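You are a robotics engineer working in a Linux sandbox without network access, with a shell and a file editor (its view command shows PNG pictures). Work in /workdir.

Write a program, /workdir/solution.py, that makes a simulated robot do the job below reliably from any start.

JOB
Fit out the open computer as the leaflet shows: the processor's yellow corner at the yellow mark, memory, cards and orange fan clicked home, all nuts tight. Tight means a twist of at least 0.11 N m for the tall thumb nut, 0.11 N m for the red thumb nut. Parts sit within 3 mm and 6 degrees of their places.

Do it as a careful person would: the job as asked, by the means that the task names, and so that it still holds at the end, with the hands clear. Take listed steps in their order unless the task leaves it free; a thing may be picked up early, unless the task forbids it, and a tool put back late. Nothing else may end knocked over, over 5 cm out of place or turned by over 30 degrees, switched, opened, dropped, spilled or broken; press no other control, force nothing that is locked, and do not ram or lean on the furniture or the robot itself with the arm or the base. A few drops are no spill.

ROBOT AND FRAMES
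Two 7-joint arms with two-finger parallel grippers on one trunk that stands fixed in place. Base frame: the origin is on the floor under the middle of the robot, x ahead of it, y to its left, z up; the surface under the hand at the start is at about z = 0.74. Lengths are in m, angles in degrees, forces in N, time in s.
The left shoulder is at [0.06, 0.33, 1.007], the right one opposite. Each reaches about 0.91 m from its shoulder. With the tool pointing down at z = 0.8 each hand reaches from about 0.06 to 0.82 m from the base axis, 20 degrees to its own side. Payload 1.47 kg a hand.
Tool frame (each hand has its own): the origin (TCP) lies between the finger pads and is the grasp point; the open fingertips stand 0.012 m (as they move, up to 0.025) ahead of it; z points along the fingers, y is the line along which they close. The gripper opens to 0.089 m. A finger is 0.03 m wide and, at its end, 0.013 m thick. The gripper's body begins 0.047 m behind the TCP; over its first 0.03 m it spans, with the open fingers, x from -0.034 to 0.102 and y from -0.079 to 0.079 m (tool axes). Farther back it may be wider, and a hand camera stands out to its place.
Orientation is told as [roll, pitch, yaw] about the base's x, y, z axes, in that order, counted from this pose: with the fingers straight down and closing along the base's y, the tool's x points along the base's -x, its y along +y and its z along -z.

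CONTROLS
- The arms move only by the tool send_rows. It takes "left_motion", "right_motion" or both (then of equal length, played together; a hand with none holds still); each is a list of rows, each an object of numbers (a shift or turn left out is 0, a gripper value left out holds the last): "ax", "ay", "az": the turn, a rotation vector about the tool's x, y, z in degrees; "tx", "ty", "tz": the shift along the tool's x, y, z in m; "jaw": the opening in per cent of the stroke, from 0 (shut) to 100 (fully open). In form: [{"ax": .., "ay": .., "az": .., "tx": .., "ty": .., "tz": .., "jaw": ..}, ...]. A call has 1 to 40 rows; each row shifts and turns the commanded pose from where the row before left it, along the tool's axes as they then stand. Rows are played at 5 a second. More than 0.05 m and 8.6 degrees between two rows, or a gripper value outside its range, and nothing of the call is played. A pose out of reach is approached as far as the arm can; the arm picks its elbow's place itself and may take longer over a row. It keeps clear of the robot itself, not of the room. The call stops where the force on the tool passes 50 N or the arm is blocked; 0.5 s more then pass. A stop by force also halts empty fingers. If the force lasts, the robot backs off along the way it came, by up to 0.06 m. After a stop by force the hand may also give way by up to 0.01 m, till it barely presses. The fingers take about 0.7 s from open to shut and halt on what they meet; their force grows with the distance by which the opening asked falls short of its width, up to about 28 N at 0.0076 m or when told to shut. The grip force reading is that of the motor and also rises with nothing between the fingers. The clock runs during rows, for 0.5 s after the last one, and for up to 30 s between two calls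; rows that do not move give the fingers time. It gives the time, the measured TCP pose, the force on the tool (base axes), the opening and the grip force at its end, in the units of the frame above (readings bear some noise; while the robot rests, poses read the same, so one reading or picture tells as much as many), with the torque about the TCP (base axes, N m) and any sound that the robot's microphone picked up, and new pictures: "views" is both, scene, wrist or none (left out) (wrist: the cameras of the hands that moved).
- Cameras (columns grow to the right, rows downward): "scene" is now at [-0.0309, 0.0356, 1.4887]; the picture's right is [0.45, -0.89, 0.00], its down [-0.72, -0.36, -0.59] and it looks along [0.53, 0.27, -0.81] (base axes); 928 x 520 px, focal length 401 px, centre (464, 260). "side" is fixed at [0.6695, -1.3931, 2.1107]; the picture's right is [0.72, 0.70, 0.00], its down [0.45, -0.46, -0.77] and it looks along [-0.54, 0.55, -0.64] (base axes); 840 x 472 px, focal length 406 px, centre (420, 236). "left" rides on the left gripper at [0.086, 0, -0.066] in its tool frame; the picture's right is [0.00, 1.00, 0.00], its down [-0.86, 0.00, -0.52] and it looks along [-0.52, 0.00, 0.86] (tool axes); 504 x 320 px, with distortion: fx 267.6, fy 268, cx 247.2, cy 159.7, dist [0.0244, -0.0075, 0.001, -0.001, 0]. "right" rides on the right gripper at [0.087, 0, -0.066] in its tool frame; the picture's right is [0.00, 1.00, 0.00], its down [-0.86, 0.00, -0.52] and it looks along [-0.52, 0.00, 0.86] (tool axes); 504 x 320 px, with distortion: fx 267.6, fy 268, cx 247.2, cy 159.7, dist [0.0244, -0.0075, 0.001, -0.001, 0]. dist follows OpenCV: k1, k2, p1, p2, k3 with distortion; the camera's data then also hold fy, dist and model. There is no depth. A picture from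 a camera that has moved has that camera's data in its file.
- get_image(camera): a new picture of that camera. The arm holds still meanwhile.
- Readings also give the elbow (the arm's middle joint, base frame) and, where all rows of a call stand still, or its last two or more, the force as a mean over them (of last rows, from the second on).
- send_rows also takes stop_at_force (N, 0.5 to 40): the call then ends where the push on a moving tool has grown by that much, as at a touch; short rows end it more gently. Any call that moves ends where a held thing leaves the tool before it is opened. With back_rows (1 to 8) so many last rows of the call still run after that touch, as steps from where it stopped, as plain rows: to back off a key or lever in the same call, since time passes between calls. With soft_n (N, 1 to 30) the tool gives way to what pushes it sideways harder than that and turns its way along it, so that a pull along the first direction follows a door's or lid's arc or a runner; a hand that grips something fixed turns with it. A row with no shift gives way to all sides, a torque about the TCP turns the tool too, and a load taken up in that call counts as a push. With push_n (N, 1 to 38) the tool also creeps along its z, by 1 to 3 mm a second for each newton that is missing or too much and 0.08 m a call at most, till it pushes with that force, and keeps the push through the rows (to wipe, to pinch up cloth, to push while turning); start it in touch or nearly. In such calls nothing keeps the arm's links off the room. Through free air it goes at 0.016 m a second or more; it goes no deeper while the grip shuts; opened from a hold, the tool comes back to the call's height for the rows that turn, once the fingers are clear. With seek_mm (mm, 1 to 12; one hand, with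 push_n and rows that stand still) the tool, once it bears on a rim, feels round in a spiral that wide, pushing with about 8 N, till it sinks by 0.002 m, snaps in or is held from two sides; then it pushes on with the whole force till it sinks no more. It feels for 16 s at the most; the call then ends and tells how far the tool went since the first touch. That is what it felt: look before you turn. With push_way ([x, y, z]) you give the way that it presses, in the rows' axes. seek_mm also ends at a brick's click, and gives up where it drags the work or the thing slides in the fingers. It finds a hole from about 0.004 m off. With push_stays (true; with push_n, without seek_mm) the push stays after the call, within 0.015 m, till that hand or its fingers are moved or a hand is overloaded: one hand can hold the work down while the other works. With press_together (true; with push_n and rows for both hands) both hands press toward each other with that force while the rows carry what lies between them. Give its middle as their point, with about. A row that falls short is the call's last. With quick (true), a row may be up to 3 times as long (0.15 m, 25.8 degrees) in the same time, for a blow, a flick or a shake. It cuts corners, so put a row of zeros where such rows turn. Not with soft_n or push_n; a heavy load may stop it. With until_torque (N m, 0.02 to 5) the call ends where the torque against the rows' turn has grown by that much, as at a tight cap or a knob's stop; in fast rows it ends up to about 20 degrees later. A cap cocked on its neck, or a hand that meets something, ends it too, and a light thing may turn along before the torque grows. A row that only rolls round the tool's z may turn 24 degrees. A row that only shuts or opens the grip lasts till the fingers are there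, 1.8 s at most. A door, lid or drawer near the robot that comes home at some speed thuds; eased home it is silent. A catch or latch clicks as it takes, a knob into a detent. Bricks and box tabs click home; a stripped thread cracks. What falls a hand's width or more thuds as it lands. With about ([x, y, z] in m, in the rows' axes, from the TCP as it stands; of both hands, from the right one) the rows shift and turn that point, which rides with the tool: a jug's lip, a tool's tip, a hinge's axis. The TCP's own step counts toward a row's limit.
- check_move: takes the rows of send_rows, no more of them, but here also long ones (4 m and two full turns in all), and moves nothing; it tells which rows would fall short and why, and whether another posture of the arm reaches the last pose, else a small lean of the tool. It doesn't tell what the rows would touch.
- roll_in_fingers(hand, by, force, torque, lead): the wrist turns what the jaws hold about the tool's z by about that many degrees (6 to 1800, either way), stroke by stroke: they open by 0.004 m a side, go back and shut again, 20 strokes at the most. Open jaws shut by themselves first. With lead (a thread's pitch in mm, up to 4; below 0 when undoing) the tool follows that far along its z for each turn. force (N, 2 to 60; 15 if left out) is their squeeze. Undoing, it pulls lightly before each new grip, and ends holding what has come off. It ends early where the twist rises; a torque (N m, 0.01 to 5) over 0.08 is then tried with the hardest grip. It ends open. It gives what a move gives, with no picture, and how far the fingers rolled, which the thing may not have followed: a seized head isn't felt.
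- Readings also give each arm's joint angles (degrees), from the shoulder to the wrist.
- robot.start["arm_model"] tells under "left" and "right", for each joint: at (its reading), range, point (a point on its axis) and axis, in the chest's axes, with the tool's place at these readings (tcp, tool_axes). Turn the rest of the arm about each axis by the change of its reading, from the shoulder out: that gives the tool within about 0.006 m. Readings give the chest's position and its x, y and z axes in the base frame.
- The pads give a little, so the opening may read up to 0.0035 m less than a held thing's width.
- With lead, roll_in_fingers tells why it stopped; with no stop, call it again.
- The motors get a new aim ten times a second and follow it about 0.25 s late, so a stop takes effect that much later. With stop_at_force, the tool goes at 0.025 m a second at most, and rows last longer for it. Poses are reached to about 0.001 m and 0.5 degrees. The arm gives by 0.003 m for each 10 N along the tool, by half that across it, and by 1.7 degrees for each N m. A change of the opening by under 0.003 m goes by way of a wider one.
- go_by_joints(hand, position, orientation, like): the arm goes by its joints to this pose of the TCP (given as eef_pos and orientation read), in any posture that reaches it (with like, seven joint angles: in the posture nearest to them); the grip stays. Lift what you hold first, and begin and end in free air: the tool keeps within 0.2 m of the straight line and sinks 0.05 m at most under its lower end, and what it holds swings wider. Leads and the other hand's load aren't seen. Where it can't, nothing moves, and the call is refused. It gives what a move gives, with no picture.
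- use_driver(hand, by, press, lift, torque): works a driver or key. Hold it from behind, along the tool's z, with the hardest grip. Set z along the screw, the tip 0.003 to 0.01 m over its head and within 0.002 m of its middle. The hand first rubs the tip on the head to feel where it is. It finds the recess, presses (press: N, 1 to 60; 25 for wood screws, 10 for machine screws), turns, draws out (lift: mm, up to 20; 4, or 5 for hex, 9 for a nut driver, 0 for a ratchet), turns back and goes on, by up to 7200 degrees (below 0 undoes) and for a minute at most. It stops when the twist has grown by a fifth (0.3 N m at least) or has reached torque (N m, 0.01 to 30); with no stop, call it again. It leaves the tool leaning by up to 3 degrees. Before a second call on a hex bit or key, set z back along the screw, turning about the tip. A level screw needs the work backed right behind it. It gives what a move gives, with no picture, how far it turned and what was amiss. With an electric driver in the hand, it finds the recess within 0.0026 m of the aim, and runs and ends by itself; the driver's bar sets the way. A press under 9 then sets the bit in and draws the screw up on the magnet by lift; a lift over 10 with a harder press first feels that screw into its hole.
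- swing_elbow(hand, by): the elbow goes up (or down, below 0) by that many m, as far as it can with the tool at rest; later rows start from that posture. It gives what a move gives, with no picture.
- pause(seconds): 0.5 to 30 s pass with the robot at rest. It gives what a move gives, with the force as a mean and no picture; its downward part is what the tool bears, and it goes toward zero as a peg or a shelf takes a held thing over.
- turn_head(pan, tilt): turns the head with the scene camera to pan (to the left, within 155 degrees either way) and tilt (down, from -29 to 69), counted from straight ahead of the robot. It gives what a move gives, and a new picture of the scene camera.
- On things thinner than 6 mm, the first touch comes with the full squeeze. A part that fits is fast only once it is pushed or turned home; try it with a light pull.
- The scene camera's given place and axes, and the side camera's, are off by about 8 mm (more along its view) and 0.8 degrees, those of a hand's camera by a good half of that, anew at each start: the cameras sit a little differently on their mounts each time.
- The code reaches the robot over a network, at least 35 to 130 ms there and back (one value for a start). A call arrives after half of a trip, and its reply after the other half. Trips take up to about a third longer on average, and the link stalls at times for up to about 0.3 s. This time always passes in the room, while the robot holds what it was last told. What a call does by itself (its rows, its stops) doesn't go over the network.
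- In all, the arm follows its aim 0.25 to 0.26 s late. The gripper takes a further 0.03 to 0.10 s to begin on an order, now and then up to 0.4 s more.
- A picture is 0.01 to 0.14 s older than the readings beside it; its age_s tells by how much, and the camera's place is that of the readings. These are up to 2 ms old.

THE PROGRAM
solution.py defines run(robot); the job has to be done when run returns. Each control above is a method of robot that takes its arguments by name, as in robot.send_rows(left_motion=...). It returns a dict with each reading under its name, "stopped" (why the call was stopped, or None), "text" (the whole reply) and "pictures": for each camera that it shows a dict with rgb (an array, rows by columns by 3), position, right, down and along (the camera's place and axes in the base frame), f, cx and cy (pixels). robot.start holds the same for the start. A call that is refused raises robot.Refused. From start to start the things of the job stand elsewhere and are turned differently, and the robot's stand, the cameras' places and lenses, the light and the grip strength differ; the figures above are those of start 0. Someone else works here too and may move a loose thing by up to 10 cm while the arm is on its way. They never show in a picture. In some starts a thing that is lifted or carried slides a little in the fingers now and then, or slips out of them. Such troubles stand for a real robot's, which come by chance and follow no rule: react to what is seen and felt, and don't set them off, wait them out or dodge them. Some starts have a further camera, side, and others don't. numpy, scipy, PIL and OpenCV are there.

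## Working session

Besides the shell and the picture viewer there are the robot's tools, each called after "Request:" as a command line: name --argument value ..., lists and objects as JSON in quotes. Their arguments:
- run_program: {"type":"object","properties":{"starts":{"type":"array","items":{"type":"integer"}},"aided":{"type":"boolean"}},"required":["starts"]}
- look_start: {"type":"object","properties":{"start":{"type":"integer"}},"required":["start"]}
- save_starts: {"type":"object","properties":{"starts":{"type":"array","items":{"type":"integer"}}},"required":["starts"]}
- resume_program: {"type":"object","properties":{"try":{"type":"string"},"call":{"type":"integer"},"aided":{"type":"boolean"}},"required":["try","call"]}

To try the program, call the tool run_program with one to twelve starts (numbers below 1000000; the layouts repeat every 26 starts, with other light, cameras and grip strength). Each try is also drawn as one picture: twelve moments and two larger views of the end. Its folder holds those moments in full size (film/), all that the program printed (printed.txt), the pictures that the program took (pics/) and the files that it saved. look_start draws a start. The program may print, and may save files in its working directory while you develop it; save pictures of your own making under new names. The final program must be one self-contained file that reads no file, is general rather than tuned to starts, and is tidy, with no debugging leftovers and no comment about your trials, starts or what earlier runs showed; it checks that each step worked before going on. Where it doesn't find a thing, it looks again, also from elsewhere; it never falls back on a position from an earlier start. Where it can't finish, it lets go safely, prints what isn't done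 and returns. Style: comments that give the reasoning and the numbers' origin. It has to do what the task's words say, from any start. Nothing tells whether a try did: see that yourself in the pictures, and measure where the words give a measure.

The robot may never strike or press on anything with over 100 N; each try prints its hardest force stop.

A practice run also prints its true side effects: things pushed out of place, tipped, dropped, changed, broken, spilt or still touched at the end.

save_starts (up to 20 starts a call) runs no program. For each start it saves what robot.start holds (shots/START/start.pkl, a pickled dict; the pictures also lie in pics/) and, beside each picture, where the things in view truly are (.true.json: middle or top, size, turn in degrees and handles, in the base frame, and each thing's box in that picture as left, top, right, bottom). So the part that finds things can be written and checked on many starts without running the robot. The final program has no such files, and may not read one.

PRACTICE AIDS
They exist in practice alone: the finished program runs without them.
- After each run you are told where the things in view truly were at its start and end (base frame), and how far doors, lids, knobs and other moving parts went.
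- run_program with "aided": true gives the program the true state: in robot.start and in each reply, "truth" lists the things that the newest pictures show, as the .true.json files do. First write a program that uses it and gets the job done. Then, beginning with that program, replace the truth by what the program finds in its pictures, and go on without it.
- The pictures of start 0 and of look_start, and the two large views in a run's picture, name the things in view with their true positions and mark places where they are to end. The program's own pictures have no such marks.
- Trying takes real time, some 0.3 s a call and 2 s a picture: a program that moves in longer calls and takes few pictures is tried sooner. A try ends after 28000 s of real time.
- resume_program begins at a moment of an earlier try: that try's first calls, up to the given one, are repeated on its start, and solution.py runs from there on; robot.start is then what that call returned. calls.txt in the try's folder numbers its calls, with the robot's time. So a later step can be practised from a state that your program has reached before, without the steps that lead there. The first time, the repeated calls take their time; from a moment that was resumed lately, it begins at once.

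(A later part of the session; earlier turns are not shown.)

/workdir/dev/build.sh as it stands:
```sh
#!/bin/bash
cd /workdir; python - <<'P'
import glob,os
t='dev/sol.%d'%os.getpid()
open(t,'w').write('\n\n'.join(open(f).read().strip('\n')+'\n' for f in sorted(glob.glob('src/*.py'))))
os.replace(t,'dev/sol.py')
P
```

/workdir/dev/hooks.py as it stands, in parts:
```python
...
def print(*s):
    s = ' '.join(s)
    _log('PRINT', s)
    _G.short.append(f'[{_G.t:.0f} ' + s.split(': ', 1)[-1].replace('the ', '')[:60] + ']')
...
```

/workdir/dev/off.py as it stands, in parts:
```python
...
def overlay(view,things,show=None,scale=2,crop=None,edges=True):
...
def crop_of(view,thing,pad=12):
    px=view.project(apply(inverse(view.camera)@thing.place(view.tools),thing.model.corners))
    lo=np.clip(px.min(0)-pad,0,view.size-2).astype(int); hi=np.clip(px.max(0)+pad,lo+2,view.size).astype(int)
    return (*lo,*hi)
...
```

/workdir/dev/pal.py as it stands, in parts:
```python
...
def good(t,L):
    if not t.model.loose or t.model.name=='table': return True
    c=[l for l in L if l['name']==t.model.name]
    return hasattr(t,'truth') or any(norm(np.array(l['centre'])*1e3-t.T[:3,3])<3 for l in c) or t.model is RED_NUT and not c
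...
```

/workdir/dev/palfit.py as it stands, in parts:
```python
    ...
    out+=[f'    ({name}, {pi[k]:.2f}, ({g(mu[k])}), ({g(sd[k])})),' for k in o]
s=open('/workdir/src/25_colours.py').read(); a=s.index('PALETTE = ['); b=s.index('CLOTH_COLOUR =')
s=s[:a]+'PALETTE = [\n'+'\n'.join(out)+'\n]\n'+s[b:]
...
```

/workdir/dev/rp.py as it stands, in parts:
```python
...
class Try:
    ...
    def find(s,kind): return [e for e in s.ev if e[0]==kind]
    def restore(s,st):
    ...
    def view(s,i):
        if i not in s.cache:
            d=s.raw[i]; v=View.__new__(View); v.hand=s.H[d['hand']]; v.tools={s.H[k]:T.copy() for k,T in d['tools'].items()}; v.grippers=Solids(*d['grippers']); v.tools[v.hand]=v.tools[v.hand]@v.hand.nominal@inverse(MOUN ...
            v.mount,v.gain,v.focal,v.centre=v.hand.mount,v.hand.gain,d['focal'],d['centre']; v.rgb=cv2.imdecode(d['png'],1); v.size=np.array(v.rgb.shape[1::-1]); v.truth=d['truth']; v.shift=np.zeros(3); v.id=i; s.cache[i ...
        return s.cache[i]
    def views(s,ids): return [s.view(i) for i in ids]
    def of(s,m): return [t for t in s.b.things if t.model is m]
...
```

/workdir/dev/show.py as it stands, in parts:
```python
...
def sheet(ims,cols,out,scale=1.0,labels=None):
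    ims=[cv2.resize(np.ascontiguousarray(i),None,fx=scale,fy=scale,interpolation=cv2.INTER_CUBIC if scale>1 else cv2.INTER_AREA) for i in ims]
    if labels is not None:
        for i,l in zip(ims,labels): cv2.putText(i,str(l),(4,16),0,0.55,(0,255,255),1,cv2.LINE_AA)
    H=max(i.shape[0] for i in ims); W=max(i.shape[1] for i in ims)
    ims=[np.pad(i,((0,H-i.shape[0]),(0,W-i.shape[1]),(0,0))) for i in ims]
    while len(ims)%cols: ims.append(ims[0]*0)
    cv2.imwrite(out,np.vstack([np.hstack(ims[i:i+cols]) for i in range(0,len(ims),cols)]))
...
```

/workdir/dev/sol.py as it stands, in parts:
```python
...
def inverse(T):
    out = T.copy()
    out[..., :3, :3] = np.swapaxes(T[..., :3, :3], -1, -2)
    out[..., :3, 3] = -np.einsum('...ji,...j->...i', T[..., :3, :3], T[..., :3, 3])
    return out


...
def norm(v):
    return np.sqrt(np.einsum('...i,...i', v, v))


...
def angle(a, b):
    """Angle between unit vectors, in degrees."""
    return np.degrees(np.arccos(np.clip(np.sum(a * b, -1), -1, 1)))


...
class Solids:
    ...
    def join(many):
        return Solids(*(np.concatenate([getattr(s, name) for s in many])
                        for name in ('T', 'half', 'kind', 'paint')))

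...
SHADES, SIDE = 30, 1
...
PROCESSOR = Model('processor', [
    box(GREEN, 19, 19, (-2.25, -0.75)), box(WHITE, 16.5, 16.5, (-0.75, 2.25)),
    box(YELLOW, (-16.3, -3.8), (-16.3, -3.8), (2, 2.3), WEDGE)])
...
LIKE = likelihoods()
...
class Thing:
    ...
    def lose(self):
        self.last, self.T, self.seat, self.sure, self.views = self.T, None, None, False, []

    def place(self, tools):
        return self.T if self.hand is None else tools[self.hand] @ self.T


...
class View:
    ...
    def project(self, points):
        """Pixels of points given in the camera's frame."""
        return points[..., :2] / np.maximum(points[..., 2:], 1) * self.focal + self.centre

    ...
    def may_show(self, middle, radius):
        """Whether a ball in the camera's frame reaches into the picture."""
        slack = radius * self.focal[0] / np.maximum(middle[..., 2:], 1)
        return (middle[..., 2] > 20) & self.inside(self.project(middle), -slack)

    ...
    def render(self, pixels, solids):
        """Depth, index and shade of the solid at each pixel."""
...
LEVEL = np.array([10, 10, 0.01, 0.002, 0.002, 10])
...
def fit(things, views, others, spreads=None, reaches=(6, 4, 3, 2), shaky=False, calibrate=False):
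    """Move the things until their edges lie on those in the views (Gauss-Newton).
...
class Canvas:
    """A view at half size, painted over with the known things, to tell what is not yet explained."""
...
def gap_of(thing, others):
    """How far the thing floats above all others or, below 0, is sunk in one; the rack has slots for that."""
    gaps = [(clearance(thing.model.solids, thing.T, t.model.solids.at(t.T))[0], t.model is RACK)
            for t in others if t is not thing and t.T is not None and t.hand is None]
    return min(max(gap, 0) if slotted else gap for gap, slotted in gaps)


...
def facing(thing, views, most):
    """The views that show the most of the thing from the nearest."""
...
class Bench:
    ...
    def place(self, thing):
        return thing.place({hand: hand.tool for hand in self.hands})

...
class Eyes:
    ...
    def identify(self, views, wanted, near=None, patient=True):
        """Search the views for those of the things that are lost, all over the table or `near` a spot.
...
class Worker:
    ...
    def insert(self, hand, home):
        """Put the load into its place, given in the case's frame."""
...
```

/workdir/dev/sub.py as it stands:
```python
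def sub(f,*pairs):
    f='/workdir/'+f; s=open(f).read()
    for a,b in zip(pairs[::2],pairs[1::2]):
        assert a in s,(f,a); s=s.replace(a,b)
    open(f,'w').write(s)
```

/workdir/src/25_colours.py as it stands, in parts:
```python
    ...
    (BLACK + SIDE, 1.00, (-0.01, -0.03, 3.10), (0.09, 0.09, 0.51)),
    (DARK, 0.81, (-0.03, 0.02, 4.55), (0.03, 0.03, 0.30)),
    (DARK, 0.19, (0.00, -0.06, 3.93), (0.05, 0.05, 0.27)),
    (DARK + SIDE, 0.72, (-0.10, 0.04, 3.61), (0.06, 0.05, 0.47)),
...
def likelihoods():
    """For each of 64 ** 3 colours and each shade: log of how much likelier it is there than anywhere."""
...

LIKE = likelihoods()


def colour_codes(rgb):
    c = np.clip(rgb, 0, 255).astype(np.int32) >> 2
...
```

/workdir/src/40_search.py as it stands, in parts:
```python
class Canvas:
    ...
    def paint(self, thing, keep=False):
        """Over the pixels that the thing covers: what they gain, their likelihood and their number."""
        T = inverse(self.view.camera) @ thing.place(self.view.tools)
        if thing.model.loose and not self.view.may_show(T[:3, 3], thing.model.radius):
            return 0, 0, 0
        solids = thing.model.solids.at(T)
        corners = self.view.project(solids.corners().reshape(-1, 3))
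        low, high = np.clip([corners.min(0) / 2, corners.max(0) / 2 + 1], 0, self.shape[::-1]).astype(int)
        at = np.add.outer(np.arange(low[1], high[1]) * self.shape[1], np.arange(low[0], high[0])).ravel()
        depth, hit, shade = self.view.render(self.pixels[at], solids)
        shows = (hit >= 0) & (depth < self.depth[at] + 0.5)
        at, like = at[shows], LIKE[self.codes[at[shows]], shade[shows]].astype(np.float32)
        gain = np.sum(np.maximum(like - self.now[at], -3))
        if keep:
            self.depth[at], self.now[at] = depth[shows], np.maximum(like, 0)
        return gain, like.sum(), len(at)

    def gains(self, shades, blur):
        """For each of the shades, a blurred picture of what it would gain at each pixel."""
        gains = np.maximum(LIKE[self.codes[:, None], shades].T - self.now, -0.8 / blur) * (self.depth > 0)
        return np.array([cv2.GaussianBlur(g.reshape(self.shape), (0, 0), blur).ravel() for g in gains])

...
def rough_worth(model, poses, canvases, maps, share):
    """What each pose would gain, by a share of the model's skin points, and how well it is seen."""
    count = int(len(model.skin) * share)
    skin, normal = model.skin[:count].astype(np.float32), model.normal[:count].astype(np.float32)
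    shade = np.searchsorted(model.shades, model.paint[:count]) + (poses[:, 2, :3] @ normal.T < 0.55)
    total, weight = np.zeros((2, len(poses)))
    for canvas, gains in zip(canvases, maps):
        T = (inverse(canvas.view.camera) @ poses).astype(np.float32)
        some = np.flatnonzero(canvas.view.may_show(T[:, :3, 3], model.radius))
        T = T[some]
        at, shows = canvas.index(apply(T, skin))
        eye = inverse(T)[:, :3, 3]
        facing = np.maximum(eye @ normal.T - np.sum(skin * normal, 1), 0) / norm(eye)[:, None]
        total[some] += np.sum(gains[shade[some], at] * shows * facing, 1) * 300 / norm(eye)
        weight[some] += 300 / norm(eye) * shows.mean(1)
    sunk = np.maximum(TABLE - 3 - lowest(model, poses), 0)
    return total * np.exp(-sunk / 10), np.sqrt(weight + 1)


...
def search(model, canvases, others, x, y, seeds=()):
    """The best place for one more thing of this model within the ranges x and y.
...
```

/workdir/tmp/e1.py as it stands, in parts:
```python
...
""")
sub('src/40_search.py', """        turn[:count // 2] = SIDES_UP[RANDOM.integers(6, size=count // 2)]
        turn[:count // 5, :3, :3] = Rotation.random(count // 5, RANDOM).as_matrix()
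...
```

```bash
cd /workdir && cat dev/rp.py dev/hooks.py dev/brief.sh dev/lg.sh; ls tmp | tail -30; ls -t dev | head -20
```

```text
"""offline replay of recorded tries"""
import sys; sys.path.insert(0,'/workdir/dev')
from fake import *
import glob
def events(run):
    f=open(glob.glob(f'/workdir/runs/{run}*/rec.pkl')[0] if not os.path.exists(f'/workdir/runs/{run}/rec.pkl') else f'/workdir/runs/{run}/rec.pkl','rb'); out=[]
    while True:
        try: out.append(pickle.load(f))
        except (EOFError,pickle.UnpicklingError): return out
class Try:
    def __init__(s,run):
        s.ev=events(run); s.raw={e[1]:e[2] for e in s.ev if e[0]=='view'}
        s.r=Fake(); s.w=Worker(s.r); s.b=s.w.bench; s.eyes=s.w.eyes; s.H=s.r.hands={h.name:h for h in s.b.hands}; s.cache={}
    def find(s,kind): return [e for e in s.ev if e[0]==kind]
    def restore(s,st):
        b=s.b; b.things=[]
        for n,T,h,seat,sure,last in st['things']:
            m=MODELS[n] if n!='table' else Model('table',[box(CLOTH,st['x'],st['y'],(TABLE-25,TABLE))],1,loose=False)
            t=Thing(m,T); t.seat,t.sure,t.last=seat,sure,last; t.hand=h and s.H[h]; b.things.append(t)
        b.case,b.rack,b.leaflet=(next(t for t in b.things if t.model is m) for m in (CASE,RACK,LEAFLET))
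        b.x=None; b.set_table(b.things.pop(0))
        b.left.readings.update(st['readings'])
        for n,h in s.H.items():
            h.mount[:]=st['mounts'][n]; h.gain[:]=st['gains'][n]; h.aim,h.grip,h.nominal=st['hands'][n]; h.mount[:]=MOUNT@inverse(h.nominal)@h.mount; h.load=next((t for t in b.things if t.hand is h),None)
            s.r.cmd[n]=h.aim; s.r.q[n]=h.joints; s.r.w[n]=h.width
        s.cache={}
        for t,ids in zip(b.things,st.get('tviews',[])): t.views=s.views(ids)
        return s
    def view(s,i):
        if i not in s.cache:
            d=s.raw[i]; v=View.__new__(View); v.hand=s.H[d['hand']]; v.tools={s.H[k]:T.copy() for k,T in d['tools'].items()}; v.grippers=Solids(*d['grippers']); v.tools[v.hand]=v.tools[v.hand]@v.hand.nominal@inverse(MOUNT)
            v.mount,v.gain,v.focal,v.centre=v.hand.mount,v.hand.gain,d['focal'],d['centre']; v.rgb=cv2.imdecode(d['png'],1); v.size=np.array(v.rgb.shape[1::-1]); v.truth=d['truth']; v.shift=np.zeros(3); v.id=i; s.cache[i]=v
        return s.cache[i]
    def views(s,ids): return [s.view(i) for i in ids]
    def of(s,m): return [t for t in s.b.things if t.model is m]
    def show(s,ids,thing=None,pad=20,scale=3,cols=3,edges=True,out='/workdir/tmp/a.png'):
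        sheet(s.crops(ids,thing,pad,scale,edges),cols,out,1,ids)
    def crops(s,ids,thing=None,pad=20,scale=3,edges=True):
        return [overlay(v,s.b.known,scale=scale,crop=thing and crop_of(v,thing,pad),edges=edges) for v in s.views(ids)]
def why(t,thing,home=None):
    """which test rejects the grips"""
    b=t.b; plan=Plan(b,thing.model,dict(STEPS)[thing.model] if home is None else home); g=plan.grips
    tools=thing.T@g['T']; tilt=angle(tools[:,:3,2],-Z)
    print(thing.model.name,'at',thing.T[:3,3],'grips',len(g),'finite onward',np.isfinite(plan.onward).sum(1),'finite inserts',np.isfinite(plan.inserts).sum(1),'min',plan.inserts.min(1))
    ok=np.flatnonzero(tilt<65); ex=np.array([np.maximum(h.arm.excess(tools)[0],h.arm.excess(shifted(tools,35*Z))[0]) for h in b.hands])
    others=[('room%d'%i,b.room[i:i+1]) for i in range(len(b.room))]+[(o.model.name,o.model.solids.at(o.T)) for o in b.known if o is not thing and not o.hand]
    rows=[]
    for k in ok:
        gs=[(gaps(tools[k:k+1],g['width'][k],s)[0],n) for n,s in others]; rows.append((tilt[k],ex[:,k],min(gs),plan.onward[:,k],g['width'][k]))
    for r in sorted(rows,key=lambda r:r[0]+max(r[1].min(),0)+10*max(-r[2][0],0))[:8]: print('  tilt %.0f'%r[0],'excess',r[1].round(),'gap %.1f'%r[2][0],r[2][1],'onward',r[3].round(1),'w',r[4])
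    return plan


# ======================================================== development hooks (not in the final program)
import os, pickle, time, traceback, builtins
np.set_printoptions(precision=1, suppress=True, linewidth=200)
_ST = int(os.getcwd().rsplit('start', 1)[1].split('_')[0])
_LOG, _REC = open('log.txt', 'w'), open('rec.pkl', 'wb')
class _G: t = 0; calls = 0; truth = []; views = 0; depth = 0; met = []; bench = None; short = []; side = None
def _log(*a): builtins.print(f'{_G.t:6.1f} c{time.process_time():4.0f} #{_G.calls:<4}' + '  ' * _G.depth, *a, file=_LOG, flush=True)
def _rec(*a): pickle.dump(a, _REC); _REC.flush()
def print(*s):
    s = ' '.join(s)
    _log('PRINT', s)
    _G.short.append(f'[{_G.t:.0f} ' + s.split(': ', 1)[-1].replace('the ', '')[:60] + ']')
def _arr(s): return s.T, s.half, s.kind, s.paint
def _state():
    b = _G.bench
    return dict(things=[(t.model.name, t.T, t.hand and t.hand.name, t.seat, t.sure, t.last) for t in b.things], tviews=[[v.id for v in t.views] for t in b.things], x=b.x, y=b.y, room=_arr(b.room),
                mounts={h.name: h.mount.copy() for h in b.hands}, gains={h.name: h.gain.copy() for h in b.hands}, calls=_G.calls, t=_G.t,
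                hands={h.name: (h.aim, h.grip, MOUNT) for h in b.hands}, readings={k: v for k, v in b.left.readings.items() if k not in ('pictures', 'truth')})
def _versus(t):
    if t.T is None: return 'LOST'
    T = _G.bench.place(t); n = 'open computer case' if t.model is CASE else t.model.name
    c = [l for l in _G.truth if l['name'] == n]; tilt = angle(T[:3, 2], Z); yaw = np.degrees(np.arctan2(T[1, 0], T[0, 0]))
    if not c: return f'at {T[:3, 3]} yaw {yaw:.0f} tilt {tilt:.0f}'
    l = min(c, key=lambda l: norm(np.array(l['centre']) * 1e3 - T[:3, 3]))
    d = T[:3, 3] - np.array(l['centre']) * 1e3 + (47 * Z if t.model is CASE else 0)
    return f"err {d} yaw {yaw:.0f}/{l['yaw']:.0f} tilt {tilt:.0f}/{l['tilt']}" + (' BAD' if norm(d) > 3.2 else '')
class _Robot:
    def __init__(s, r): s.r, s.start, s.Refused = r, r.start, r.Refused
    def __getattr__(s, name):
        def call(**a):
            try: out = getattr(s.r, name)(**a)
            except s.Refused as e:
                _G.calls += 1; _log('REFUSED', name, str(e)[:100], np.array(a.get('position', 0)) * 1e3, np.array(a.get('orientation', 0)), np.array(a.get('like', 0)).round()); raise
            _G.calls += 1
            if name == 'get_image':
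                _G.truth = out.get('truth') or []; return out
            t0, _G.t = _G.t, out['time_s']
            h = a.get('hand') or ('left' if 'left_motion' in a else 'right'); rows = a.get(h + '_motion', [])
            what = ' '.join(f'{k}={v}' for k, v in a.items() if k in ('stop_at_force', 'push_n', 'seek_mm', 'soft_n', 'by', 'torque'))
            d = np.sum([[r.get(k, 0) for k in ('tx', 'ty', 'tz')] for r in rows], 0) * 1e3 if rows else ''
            jaw = [round(r['jaw'] * .89, 1) for r in rows if 'jaw' in r] or ''
            text = [x for x in out['text'].split('\n') if not x.startswith(('left joints', 'right joints', 'left_', 'right_', 'time_s', 'chest', 'head', 'truth', 'It is shown'))]
            _log('.', name[:2], h[0], len(rows) or '', d, jaw, what, '->', np.array(out[h + '_eef_pos']) * 1e3, np.array(out[h + '_orientation']), 'F', np.array(out[h + '_force']),
                 f"w{out[h + '_width'] * 1e3:.1f} dt{_G.t - t0:.1f}", 'STOP' if out['stopped'] else '', ' | '.join(text)[:260])
            return out
        return call
def _wrap(cls, name, before=None, after=None):
    f = getattr(cls, name)
    def g(self, *a, **k):
        if before: before(*a)
        _G.depth += 1
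        try: out = f(self, *a, **k)
        finally: _G.depth -= 1
        if after: after(out, *a)
        return out
    setattr(cls, name, g)
_fit = fit
def fit(*a, **k):
    out = _fit(*a, **k); _G.met.append(out); return out
_search = search
def search(model, *a):
    found, like, met = out = _search(model, *a)
    _log('search', model.name, f'like {like:.2f} met {met:.2f} gap {gap_of(found, _G.bench.known):.0f}', _versus(found)); return out
def _looked(v, hand):
    v.id = _G.views; _G.views += 1
    _rec('view', v.id, dict(hand=hand.name, tools={h.name: T.copy() for h, T in v.tools.items()}, grippers=_arr(v.grippers), focal=v.focal, centre=v.centre,
                            png=cv2.imencode('.png', v.rgb, [cv2.IMWRITE_PNG_COMPRESSION, 1])[1], truth=_G.truth, calls=_G.calls))
    _log('view', v.id, hand.name)
_ix = lambda t: _G.bench.things.index(t)
_tilt = lambda T: f'{angle(T[:3, 2], -Z):.0f}'
_wrap(Eyes, 'look', None, _looked)
def _locating(name):
    f = getattr(Eyes, name)
    def g(self, t, views, *a):
        _G.met = []; T0 = t.T; _rec(name, _ix(t), [v.id for v in views], a, _state())
        try: return f(self, t, views, *a)
        finally: _log(name, t.model.name, 'held' if t.hand else '', [v.id for v in views], 'met', ' '.join(f'{m[0] * 100:.0f}' for m in _G.met[-9:]), f'of {_G.met[-1][1] if _G.met else 0:.0f}',
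                      *(('moved', (t.T - T0)[:3, 3], turn_of(t.T @ inverse(T0))) if t.T is not None else ()), _versus(t))
    setattr(Eyes, name, g)
for _n in ('locate', 'locate_seated', 'locate_nut', 'measure'): _locating(_n)
_wrap(Eyes, 'identify', lambda views, wanted, near=None, patient=1: (_rec('identify', [_ix(t) for t in wanted], [v.id for v in views], near, _state()), _log('identify', [v.id for v in views], near)))
_wrap(Eyes, 'inspect', lambda t: (_rec('inspect', _ix(t), _G.views, None, _state()), _log('INSPECT', t.model.name)), lambda out, t: _log('inspected', t.model.name, t.sure, _versus(t)))
_wrap(Eyes, 'survey', None, lambda out: _rec('surveyed', _state()))
def _act(s): _G.short.append(s); _log(s.upper()); _rec('act', s, _state())
_wrap(Worker, 'take', lambda h, t, g: (_act(('>' if t.hand else t.model.name[:4] + ':') + h.name[0].upper() + _tilt(_G.bench.place(t) @ g['T'])), _log('grip', g['T'][:3, 1:].T.ravel(), g['width'])))
_wrap(Worker, 'put_down', lambda h, p: _act('v' + _tilt(p @ inverse(h.load.T))))
_wrap(Worker, 'insert', lambda h, p: _act('i' + _tilt(_G.bench.case.T @ p @ inverse(h.load.T))))
_wrap(Worker, 'press', lambda *a: _act('press'))
_wrap(Worker, 'screw', lambda *a: _act('s'), lambda out, *a: _log('screwed', out))
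_wrap(Worker, 'unscrew', lambda *a: _act('unscrew'))
_wrap(Worker, 'recover', lambda *a: _log('RECOVER'))
_wrap(Worker, 'fit_part', lambda m, h: (_log('=====', m.name), _rec('step', m.name, _state())))
_wrap(Worker, 'is_home', None, lambda out, t, home: _log('is_home', out, *_G.worker.miss(t, home)))
_init = Worker.__init__
def _winit(self, robot): _init(self, robot); _G.bench, _G.worker = self.bench, self
Worker.__init__ = _winit
_run = run
def run(robot):
    robot = _Robot(robot)
    try: dev_run(robot)
    except Exception: _log(traceback.format_exc()); _G.short.append('EXC ' + ' | '.join(traceback.format_exc().strip().split('\n')[-4:])[-300:])
    if _G.bench: _rec('end', _state())
    builtins.print(f't {_G.t:.0f} cpu {time.process_time():.0f} views {_G.views}', ' '.join(_G.short)[:900])
def dev_run(robot): _run(robot)
#!/bin/bash
# brief.sh RUN t0 t1 [width]: only decisions, mishaps, stops that matter
/workdir/dev/lg.sh $1 $2 $3 400 | grep -v 'grip \[\|locate case \[\|RECOVER\| identify \| INSPECT' | grep -v '^[0-9]* \. \(se\|ro\).*dt[0-9.]* *$' | sed -E 's/ moved \[[^]]*\] \[[^]]*\]//; s/STOP stopped in row ([0-9]+) \((left|right) hand\)/row\1/; s/the (left|right) tool went since the first touch/went/' | uniq -f1 | cut -c1-${4:-160}
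#!/bin/bash
# lg.sh RUN from to [width]: compact log between robot times
awk -v a=$2 -v b=$3 '$1>=a && $1<=b' /workdir/runs/$1/log.txt | grep -v ' view [0-9]\| \. go' | sed -E 's/^ *([0-9]+)\.[0-9] c *[0-9]+ #[0-9]+ +/\1 /; s/stop_at_force=/saf/; s/ +/ /g; s/\[ /[/g; s/ \]/]/g; s/the force on the tool changed by as much as was asked.*/touch/; s/stopped: //; s/(left|right) joints allow[^]]*\]( \| )?//' | cut -c1-${4:-170}
t6.py
t7.py
t8.py
w0.pkl
w0.png
w1.pkl
w1.png
w10.pkl
w1000.pkl
w1001.pkl
w1002.pkl
w1004.pkl
w1005.pkl
w1007.pkl
w1010.pkl
w1012.pkl
w1015.pkl
w1017.pkl
w1018.pkl
w1021.pkl
w12.pkl
w15.pkl
w17.pkl
w18.pkl
w2.pkl
w2.png
w21.pkl
w4.pkl
w5.pkl
w7.pkl
sol.py
rp.py
hooks.py
mk.sh
mode_steps.py
fake.py
brief.sh
lg.sh
mode_full.py
mode_survey.py
off.py
build.sh
palfit.py
pal.py
sub.py
mos.py
__pycache__
exp.py
sharp.py
lay.py
```

```bash
cd /workdir && cat > tmp/t9.py <<'E'
import sys; sys.path.insert(0,'/workdir/dev')
from rp import *
names='ANY CLOTH GREEN BLUE RED YELLOW ORANGE WOOD BLACK DARK METAL WHITE TEAL GOLD PRINT'.split()
def perpaint(thing,canvases):
    S=np.zeros(15);N=np.zeros(15)
    for c in canvases:
        T=inverse(c.view.camera)@thing.place(c.view.tools)
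        if not c.view.may_show(T[:3,3],thing.model.radius): continue
        solids=thing.model.solids.at(T)
        corners=c.view.project(solids.corners().reshape(-1,3))
        low,high=np.clip([corners.min(0)/2,corners.max(0)/2+1],0,c.shape[::-1]).astype(int)
        at=np.add.outer(np.arange(low[1],high[1])*c.shape[1],np.arange(low[0],high[0])).ravel()
        depth,hit,shade=c.view.render(c.pixels[at],solids)
        shows=(hit>=0)&(depth<c.depth[at]+.5)
        like=LIKE[c.codes[at[shows]],shade[shows]].astype(float)
        S+=np.bincount(shade[shows]//2,like,15);N+=np.bincount(shade[shows]//2,None,15)
    return S,N
import collections
R=collections.defaultdict(list)
for st in (312,313,316,317,318,319,322,324,325,327,328):
    t=Try(f'020_start{st}'); e=t.find('surveyed')[0]; t.restore(e[-1])
    ids=t.find('identify'); ids=[x for x in ids if x[-1]['t']<=e[-1]['t']][-1][2]
    vs=t.views(ids); cs=[Canvas(v,t.b.known) for v in vs]
    truth={}
    for v in vs:
        for l in v.truth: truth.setdefault(l['name'],[]).append(np.array(l['centre'])*1e3)
    for th in t.b.known:
        if not th.model.loose: continue
        S,N=perpaint(th,cs); d=min([norm(p-th.T[:3,3]) for p in truth.get(th.model.name,[])]+[999])
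        for p in np.flatnonzero(N>10): R[th.model.name,names[p]].append((S[p]/N[p],N[p],d,st))
for k,v in R.items():
    v=np.array(v); good=v[v[:,2]<5]; bad=v[v[:,2]>=5]
    print(k,'n',len(good),'min/med %.1f %.1f'%(good[:,0].min(),np.median(good[:,0])) if len(good) else '','px',int(np.median(v[:,1])),'bad',[(round(b[0],1),int(b[2]),int(b[3])) for b in bad][:4])
E
dev/build.sh; time python tmp/t9.py
```

```text
('power supply', 'DARK') n 11 min/med 1.5 1.9 px 8899 bad []
('power supply', 'WHITE') n 11 min/med 1.2 1.8 px 1167 bad []
('graphics card', 'RED') n 11 min/med 2.0 2.2 px 5024 bad []
('graphics card', 'BLACK') n 7 min/med -1.6 -1.0 px 230 bad []
('graphics card', 'METAL') n 11 min/med -0.6 0.0 px 314 bad []
('disk drive', 'METAL') n 33 min/med 0.8 1.1 px 2809 bad []
('disk drive', 'WHITE') n 33 min/med 0.4 1.1 px 1136 bad []
('disk drive', 'TEAL') n 33 min/med 0.6 1.9 px 517 bad []
('heat sink', 'BLACK') n 11 min/med -1.0 0.4 px 35 bad []
('heat sink', 'METAL') n 11 min/med 1.0 1.3 px 4706 bad []
('case fan', 'BLACK') n 22 min/med 1.1 1.5 px 2902 bad []
('case fan', 'METAL') n 22 min/med -0.0 0.7 px 123 bad []
('orange fan', 'ORANGE') n 11 min/med 1.0 1.9 px 1444 bad []
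('orange fan', 'BLACK') n 11 min/med 0.6 1.2 px 1668 bad []
('network card', 'GREEN') n 7 min/med 1.7 2.8 px 2086 bad [(np.float64(3.0), 999, 313), (np.float64(2.8), 999, 316), (np.float64(1.5), 999, 325), (np.float64(2.2), 999, 328)]
('network card', 'METAL') n 7 min/med -0.1 0.5 px 619 bad [(np.float64(-0.2), 999, 313), (np.float64(0.2), 999, 316), (np.float64(0.3), 999, 325), (np.float64(0.2), 999, 328)]
('network card', 'GOLD') n 4 min/med -3.6 -0.3 px 97 bad [(np.float64(0.5), 999, 313), (np.float64(-2.6), 999, 316), (np.float64(-3.2), 999, 325), (np.float64(-0.4), 999, 328)]
('memory stick', 'BLUE') n 22 min/med 2.1 2.4 px 1967 bad []
('memory stick', 'WHITE') n 22 min/med 0.0 0.6 px 221 bad []
('clamp bar', 'YELLOW') n 11 min/med 2.3 2.6 px 2248 bad []
('clamp bar', 'BLACK') n 11 min/med -3.9 -3.8 px 44 bad []
('processor', 'GREEN') n 7 min/med -0.7 -0.4 px 192 bad []
('processor', 'YELLOW') n 7 min/med 1.5 2.3 px 59 bad []
('processor', 'WHITE') n 7 min/med 1.6 1.7 px 796 bad []
('tall thumb nut', 'GOLD') n 22 min/med 0.5 1.8 px 704 bad []
('red thumb nut', 'RED') n 14 min/med 1.0 1.8 px 480 bad [(np.float64(2.2), 999, 313), (np.float64(1.5), 999, 313), (np.float64(2.1), 999, 316), (np.float64(0.7), 999, 316)]
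('graphics card', 'GOLD') n 8 min/med -3.6 -1.4 px 230 bad []
('network card', 'DARK') n 5 min/med -0.1 0.2 px 409 bad [(np.float64(0.5), 999, 316), (np.float64(0.1), 999, 325), (np.float64(0.7), 999, 328)]
real	0m28.084s
user	0m27.219s
sys	0m1.020s
```

```bash
cd /workdir && cat > tmp/t10.py <<'E'
import sys; sys.path.insert(0,'/workdir/dev')
from rp import *
import time
for st in map(int,sys.argv[1:]):
    t=Try(f'020_start{st}'); e=t.find('surveyed')[0]; t.restore(e[-1])
    ids=t.find('identify'); ids=[x for x in ids if x[-1]['t']<=e[-1]['t']][-1][2]
    vs=t.views(ids); b=t.b
    tr=[np.array(l['centre'])*1e3 for v in vs for l in v.truth if l['name']=='processor']
    if not tr: tr=[np.array(l['centre'])*1e3 for i in t.raw for l in t.raw[i]['truth'] if l['name']=='processor']
    p=t.of(PROCESSOR)[0]; was=p.T; p.lose()
    cs=[Canvas(v,b.known) for v in vs]; out=[]
    for k in range(4):
        f,like,met=search(PROCESSOR,cs,b.known,b.x+(-30,30),b.y+(-30,30))
        out.append('%3.0f l%.1f m%.2f t%.0f'%(norm(f.T[:3,3]-tr[0]),like,met,angle(f.T[:3,2],Z)))
    print(st,'was',None if was is None else round(norm(was[:3,3]-tr[0])),' | '.join(out),flush=True)
E
(python tmp/t10.py 312 313 316 317 318 319 > tmp/o1.txt &  python tmp/t10.py 322 324 325 327 328 > tmp/o2.txt; wait); cat tmp/o1.txt tmp/o2.txt
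cp -r src tmp/src_bak1
python - <<'E'
import sys; sys.path.insert(0,'/workdir/dev')
from sub import sub
sub('src/25_colours.py', "LIKE = likelihoods()\n", "LIKE = likelihoods()\n# Only its small yellow corner tells the processor from a label or a glint, so yellow counts fivefold.\nSTRESS = np.where(np.arange(SHADES) // 2 == YELLOW // 2, 5, 1).astype(np.float32)\n",
"    (DARK, 0.81, (-0.03, 0.02, 4.55), (0.03, 0.03, 0.30)),\n", "    (DARK, 0.66, (-0.03, 0.02, 4.55), (0.03, 0.03, 0.30)),\n    (DARK, 0.15, (-0.02, -0.02, 4.95), (0.03, 0.04, 0.20)),\n")
sub('src/40_search.py', "gain = np.sum(np.maximum(like - self.now[at], -3))", "gain = np.maximum(like - self.now[at], -3) @ STRESS[shade[shows]]",
 "        total[some] += np.sum(gains[shade[some], at] * shows * facing, 1) * 300 / norm(eye)", "        total[some] += (gains[shade[some], at] * shows * facing) @ STRESS[model.paint[:count]] * 300 / norm(eye)")
E
dev/build.sh; (python tmp/t10.py 312 313 316 317 318 319 > tmp/o1.txt &  python tmp/t10.py 322 324 325 327 328 > tmp/o2.txt; wait); echo; cat tmp/o1.txt tmp/o2.txt
```

```text
312 was 1   1 l1.1 m0.56 t42 |   1 l1.1 m0.59 t42 |   1 l1.1 m0.59 t42 |   1 l1.1 m0.59 t42
313 was 1   0 l1.4 m0.75 t16 |   0 l1.4 m0.77 t16 |   0 l1.4 m0.76 t16 |   0 l1.4 m0.75 t16
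316 was None 567 l0.9 m0.23 t3 | 572 l0.6 m0.31 t20 | 571 l0.7 m0.26 t0 | 570 l0.8 m0.26 t8
317 was None   1 l1.2 m0.68 t16 | 523 l1.5 m0.17 t121 | 527 l1.5 m0.13 t122 |   1 l1.2 m0.68 t16
318 was None 516 l0.9 m0.34 t112 | 490 l0.6 m0.21 t104 | 512 l0.8 m0.13 t117 | 504 l0.8 m0.15 t103
319 was 0   1 l1.2 m0.87 t0 |   1 l1.2 m0.87 t0 |   1 l1.2 m0.87 t0 |   1 l1.2 m0.87 t0
322 was None 524 l1.3 m0.07 t123 | 518 l1.4 m0.12 t123 |   1 l1.3 m0.72 t16 |   1 l1.3 m0.73 t16
324 was 3   2 l1.4 m0.49 t0 |   2 l1.4 m0.53 t0 |   2 l1.4 m0.57 t0 |   2 l1.4 m0.61 t0
325 was 1   1 l1.1 m0.60 t0 |   1 l1.1 m0.60 t0 |   1 l1.1 m0.60 t0 |   1 l1.1 m0.60 t0
327 was 1   1 l1.4 m0.73 t0 |   1 l1.4 m0.74 t0 |   1 l1.4 m0.73 t0 |   1 l1.4 m0.74 t0
328 was 1   2 l1.2 m0.84 t0 |   2 l1.2 m0.82 t0 |   2 l1.2 m0.84 t0 |   2 l1.2 m0.84 t0

312 was 1   1 l1.5 m0.59 t42 |   1 l1.5 m0.58 t42 |   1 l1.5 m0.57 t42 | 510 l0.7 m0.00 t56
313 was 1   0 l1.9 m0.76 t16 |   0 l1.9 m0.76 t16 |   0 l1.9 m0.77 t16 |   0 l1.9 m0.75 t16
316 was None 570 l0.8 m0.18 t7 | 572 l0.7 m0.13 t4 | 506 l0.8 m0.38 t0 | 576 l0.9 m0.22 t0
317 was None   1 l1.6 m0.68 t16 |   1 l1.6 m0.68 t16 |   1 l1.6 m0.68 t16 | 522 l1.5 m0.08 t120
318 was None 501 l0.6 m0.23 t107 | 513 l0.8 m0.14 t114 | 506 l0.7 m0.15 t106 | 505 l0.7 m0.14 t104
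319 was 0   1 l1.5 m0.87 t0 |   1 l1.5 m0.87 t0 |   1 l1.5 m0.87 t0 |   1 l1.5 m0.87 t0
322 was None   1 l1.8 m0.72 t16 |   1 l1.8 m0.72 t16 |   1 l1.8 m0.74 t16 |   1 l1.8 m0.73 t16
324 was 3   2 l2.0 m0.49 t0 |   2 l2.0 m0.52 t0 |   2 l2.0 m0.49 t0 |   2 l2.0 m0.51 t0
325 was 1   1 l1.4 m0.60 t0 |   1 l1.4 m0.60 t0 |   1 l1.4 m0.60 t0 |   1 l1.4 m0.60 t0
327 was 1   1 l1.8 m0.73 t0 |   1 l1.8 m0.73 t0 |   1 l1.8 m0.74 t0 |   1 l1.8 m0.73 t0
328 was 1   2 l1.6 m0.75 t3 |   2 l1.5 m0.84 t0 |   1 l1.4 m0.70 t4 |   2 l1.6 m0.74 t3
```

```bash
cd /workdir && cat > tmp/t11.py <<'E'
import sys; sys.path.insert(0,'/workdir/dev')
from rp import *
ims=[]
for st in (316,317,318,312):
    t=Try(f'020_start{st}'); e=t.find('surveyed')[0]; t.restore(e[-1])
    ids=t.find('identify'); ids=[x for x in ids if x[-1]['t']<=e[-1]['t']][-1][2]
    vs=t.views(ids); b=t.b
    tr=[np.array(l['centre'])*1e3 for i in t.raw for l in t.raw[i]['truth'] if l['name']=='processor']
    p=t.of(PROCESSOR)[0]; was=p.T; p.lose()
    cs=[Canvas(v,b.known) for v in vs]
    for k in range(8):
        f,like,met=search(PROCESSOR,cs,b.known,b.x+(-30,30),b.y+(-30,30))
        if norm(f.T[:3,3]-tr[0])>20: break
    print(st,f.T[:3,3],like,met,'gap',gap_of(f,b.known),'lost',[x.model.name for x in b.things if x.T is None],'leaflet',b.leaflet.T[:3,3])
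    p.T=f.T
    ims+=[overlay(v,b.known,scale=3,crop=crop_of(v,p,35),edges=True) for v in facing(p,vs,3)]
sheet(ims,3,'/workdir/tmp/a.png',1,list(range(len(ims))))
E
python tmp/t11.py
```

```text
316 [712.61 432.22 742.25] 0.9069147685217479 0.23255813953488372 gap -3.0358496080284847 lost ['processor'] leaflet [706.15 336.48 740.  ]
317 [485.32 417.69 742.25] 0.0 0.0 gap -4.502800631305272 lost ['processor'] leaflet [645.28 401.62 740.  ]
318 [555.41 369.9  803.72] 0.7696416417837302 0.21428571428571427 gap 10.923345233019862 lost ['processor'] leaflet [693.15 333.74 740.  ]
312 [862.74 429.63 756.43] 0.8528872282608696 0.0 gap -3.795796304271809 lost ['processor'] leaflet [681.73 467.64 740.  ]
```

View /workdir/tmp/a.png

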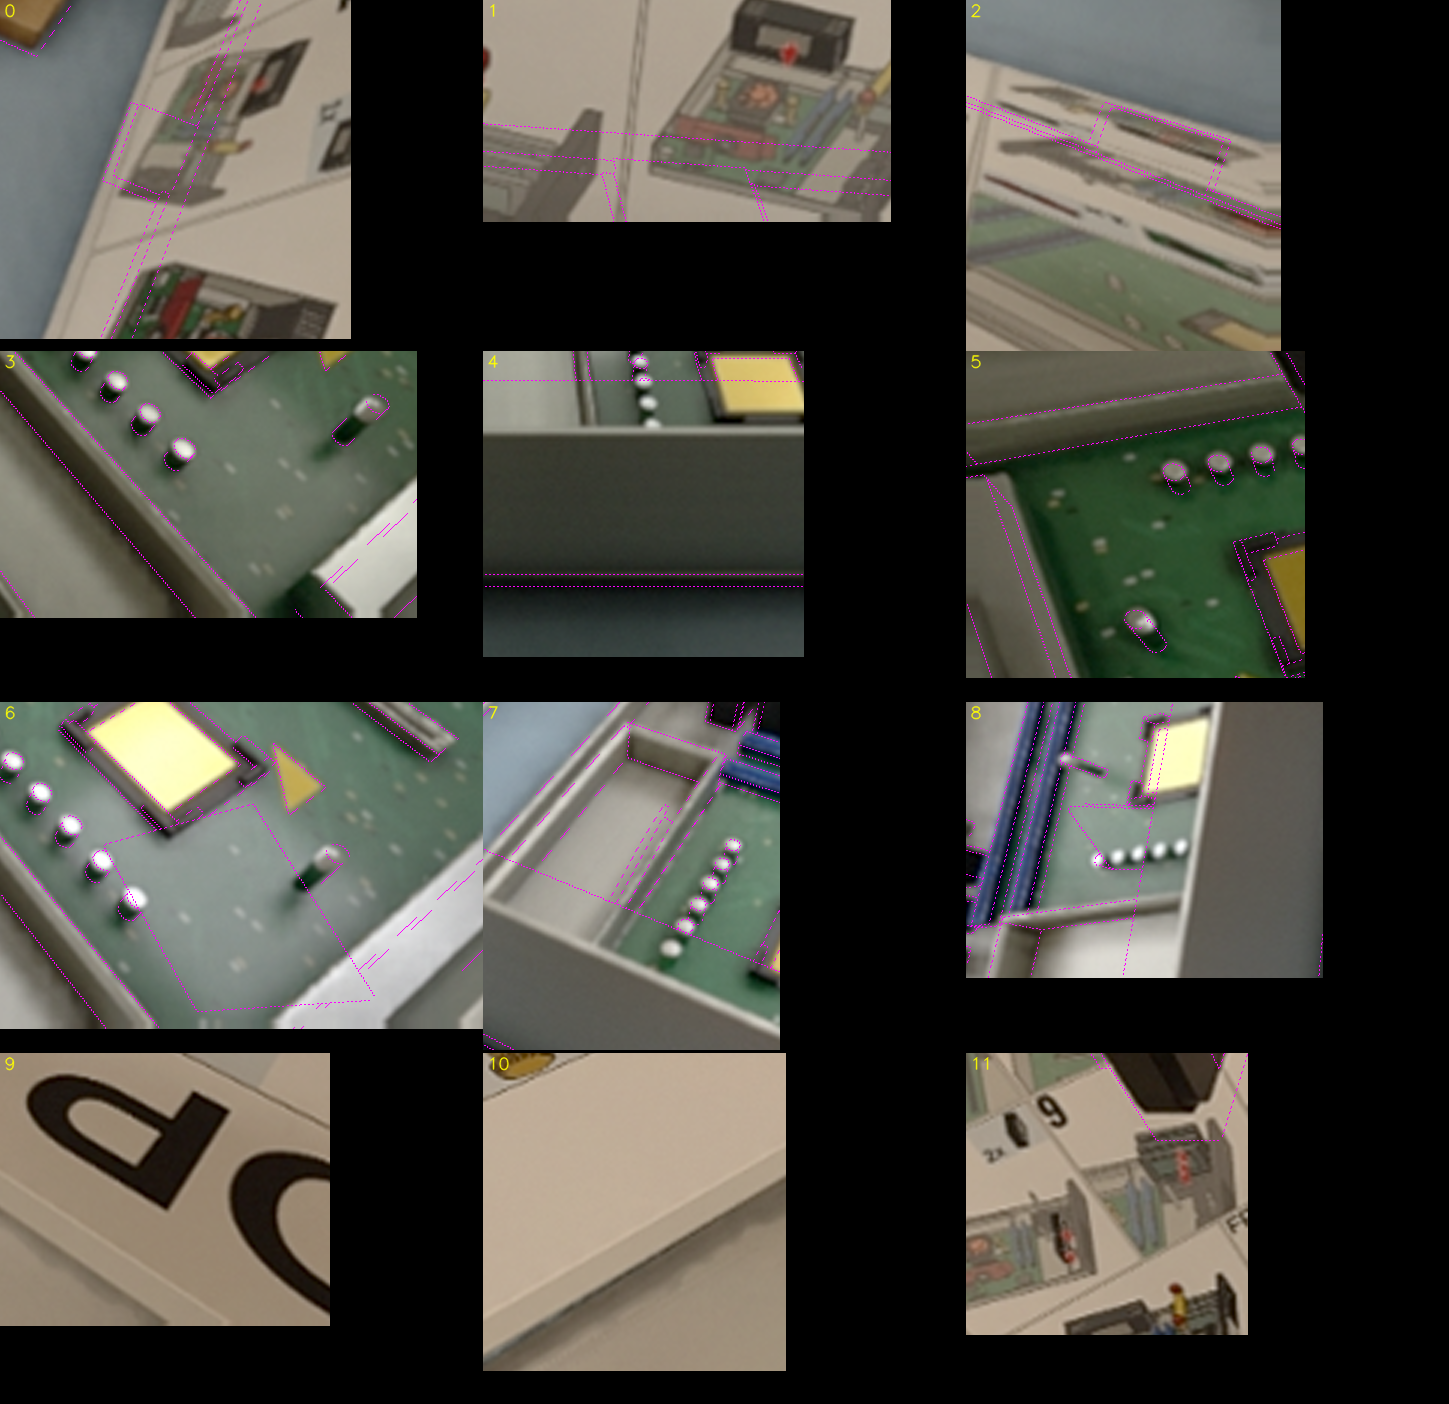

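```bash
cd /workdir && cat > tmp/t12.py <<'E'
import sys; sys.path.insert(0,'/workdir/dev')
from rp import *
import time
for st in map(int,sys.argv[1:]):
    t=Try(f'020_start{st}'); e=t.find('surveyed')[0]; t.restore(e[-1])
    ids=t.find('identify'); ids=[x for x in ids if x[-1]['t']<=e[-1]['t']][-1][2]
    vs=[v for v in t.views(ids) if v.hand.name=='left']; b=t.b
    tr=[l for i in t.raw for l in t.raw[i]['truth'] if 'leaf' in l['name'] or 'card' not in l['name'] and l['size'][1]>.35]
    d=lambda:'%.0f %.0f y%.1f'%(*b.leaflet.T[:2,3],np.degrees(np.arctan2(b.leaflet.T[1,0],b.leaflet.T[0,0])))
    out=[d()]
    for k in range(3):
        b.leaflet.lose(); b.leaflet.last=None; t.eyes.identify(vs,[b.leaflet],patient=False); 
        if b.leaflet.T is None: out.append('none'); continue
        s=d(); m=fit([b.leaflet],vs,b.known,[LEVEL],(24,16,10,6,4,2))[0]
        out.append(s+' -> '+d()+' m%.2f'%m)
    print(st,'x0 %.0f'%b.x[0],(tr[0]['name'],tr[0]['centre'],tr[0]['yaw']) if tr else None,' | '.join(out),flush=True)
E
(python tmp/t12.py 312 313 316 317 318 319 > tmp/o1.txt &  python tmp/t12.py 322 324 325 327 328 > tmp/o2.txt; wait); cat tmp/o1.txt tmp/o2.txt
```

```text
312 x0 290 None 682 468 y-0.4 | 681 469 y-0.8 -> 682 469 y-1.1 m0.52 | 681 469 y-0.8 -> 682 469 y-1.1 m0.52 | 681 469 y-1.0 -> 682 469 y-1.1 m0.51
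313 x0 338 None 726 436 y-0.2 | 726 435 y-0.2 -> 725 436 y-0.0 m0.52 | 726 435 y-0.2 -> 725 436 y-0.0 m0.52 | 726 435 y-0.2 -> 725 436 y-0.0 m0.52
316 x0 290 None 706 336 y-3.9 | 692 337 y-0.7 -> 692 337 y-0.7 m0.39 | 692 337 y-0.7 -> 692 337 y-0.7 m0.39 | 692 337 y-0.7 -> 692 337 y-0.7 m0.39Traceback (most recent call last):
  File "/workdir/tmp/t12.py", line 8, in <module>
    tr=[l for i in t.raw for l in t.raw[i]['truth'] if 'leaf' in l['name'] or 'card' not in l['name'] and l['size'][1]>.35]
                                                                                                          ~^^^^^^^^
KeyError: 'size'
Traceback (most recent call last):
  File "/workdir/tmp/t12.py", line 8, in <module>
    tr=[l for i in t.raw for l in t.raw[i]['truth'] if 'leaf' in l['name'] or 'card' not in l['name'] and l['size'][1]>.35]
                                                                                                          ~^^^^^^^^
KeyError: 'size'
```

```bash
cd /workdir && sed -i "s/^    tr=\[l for.*/    tr=None/" tmp/t12.py && (python tmp/t12.py 317 318 319 > tmp/o1.txt &  python tmp/t12.py 322 324 325 327 328 > tmp/o2.txt; wait); cat tmp/o1.txt tmp/o2.txt
```

```text
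317 x0 250 None 645 402 y-0.2 | 645 402 y-0.2 -> 645 402 y-0.3 m0.48 | 645 402 y-0.2 -> 645 402 y-0.3 m0.48 | 645 402 y-0.2 -> 645 402 y-0.3 m0.48
318 x0 298 None 693 334 y-0.1 | 693 335 y-0.1 -> 693 335 y-0.2 m0.30 | 693 335 y-0.1 -> 693 335 y-0.2 m0.30 | 693 335 y-0.1 -> 693 335 y-0.2 m0.31
319 x0 346 None 734 347 y-0.9 | 734 348 y-0.6 -> 733 348 y-0.5 m0.34 | 734 348 y-0.6 -> 733 348 y-0.5 m0.34 | 734 348 y-0.6 -> 733 348 y-0.5 m0.34
322 x0 250 None 643 384 y0.4 | 644 388 y-0.1 -> 644 386 y-0.1 m0.29 | 644 388 y-0.1 -> 644 386 y-0.1 m0.29 | 644 388 y-0.1 -> 644 386 y-0.1 m0.28
324 x0 338 None 745 375 y-0.5 | 743 387 y0.3 -> 743 385 y0.2 m0.33 | 743 387 y0.3 -> 743 385 y0.2 m0.34 | 743 387 y0.3 -> 743 385 y0.2 m0.34
325 x0 234 None 643 333 y0.1 | 642 335 y-0.6 -> 643 334 y-0.1 m0.42 | 642 335 y-0.6 -> 643 334 y-0.1 m0.42 | 642 335 y-0.6 -> 643 334 y-0.1 m0.42
327 x0 298 None 693 360 y-1.1 | 692 357 y-1.3 -> 692 357 y-1.2 m0.40 | 692 357 y-1.3 -> 692 357 y-1.2 m0.40 | 692 357 y-1.3 -> 692 357 y-1.2 m0.40
328 x0 298 None 693 383 y-0.1 | 693 383 y0.0 -> 693 383 y0.1 m0.38 | 693 383 y0.0 -> 693 383 y0.1 m0.39 | 693 383 y0.0 -> 693 383 y0.1 m0.39
```

```bash
cd /workdir && grep -n "PALM" src/* | cut -c1-170
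```

```text
src/20_models.py:186:PALM = Solids.join([box(ANY, (-27, 36), 51, (-155, -47)), box(ANY, 8, 85, (-90, -44)),
src/50_arms.py:25:    return Solids.join([fingers(min(width, STROKE)), PALM, CAMERA])
src/62_eyes.py:35:            fingers(h.width).at(T), PALM.at(T), h.arm.solids(h.joints))] + [CAMERA.at(tools[self.bench.other(hand)])])
```

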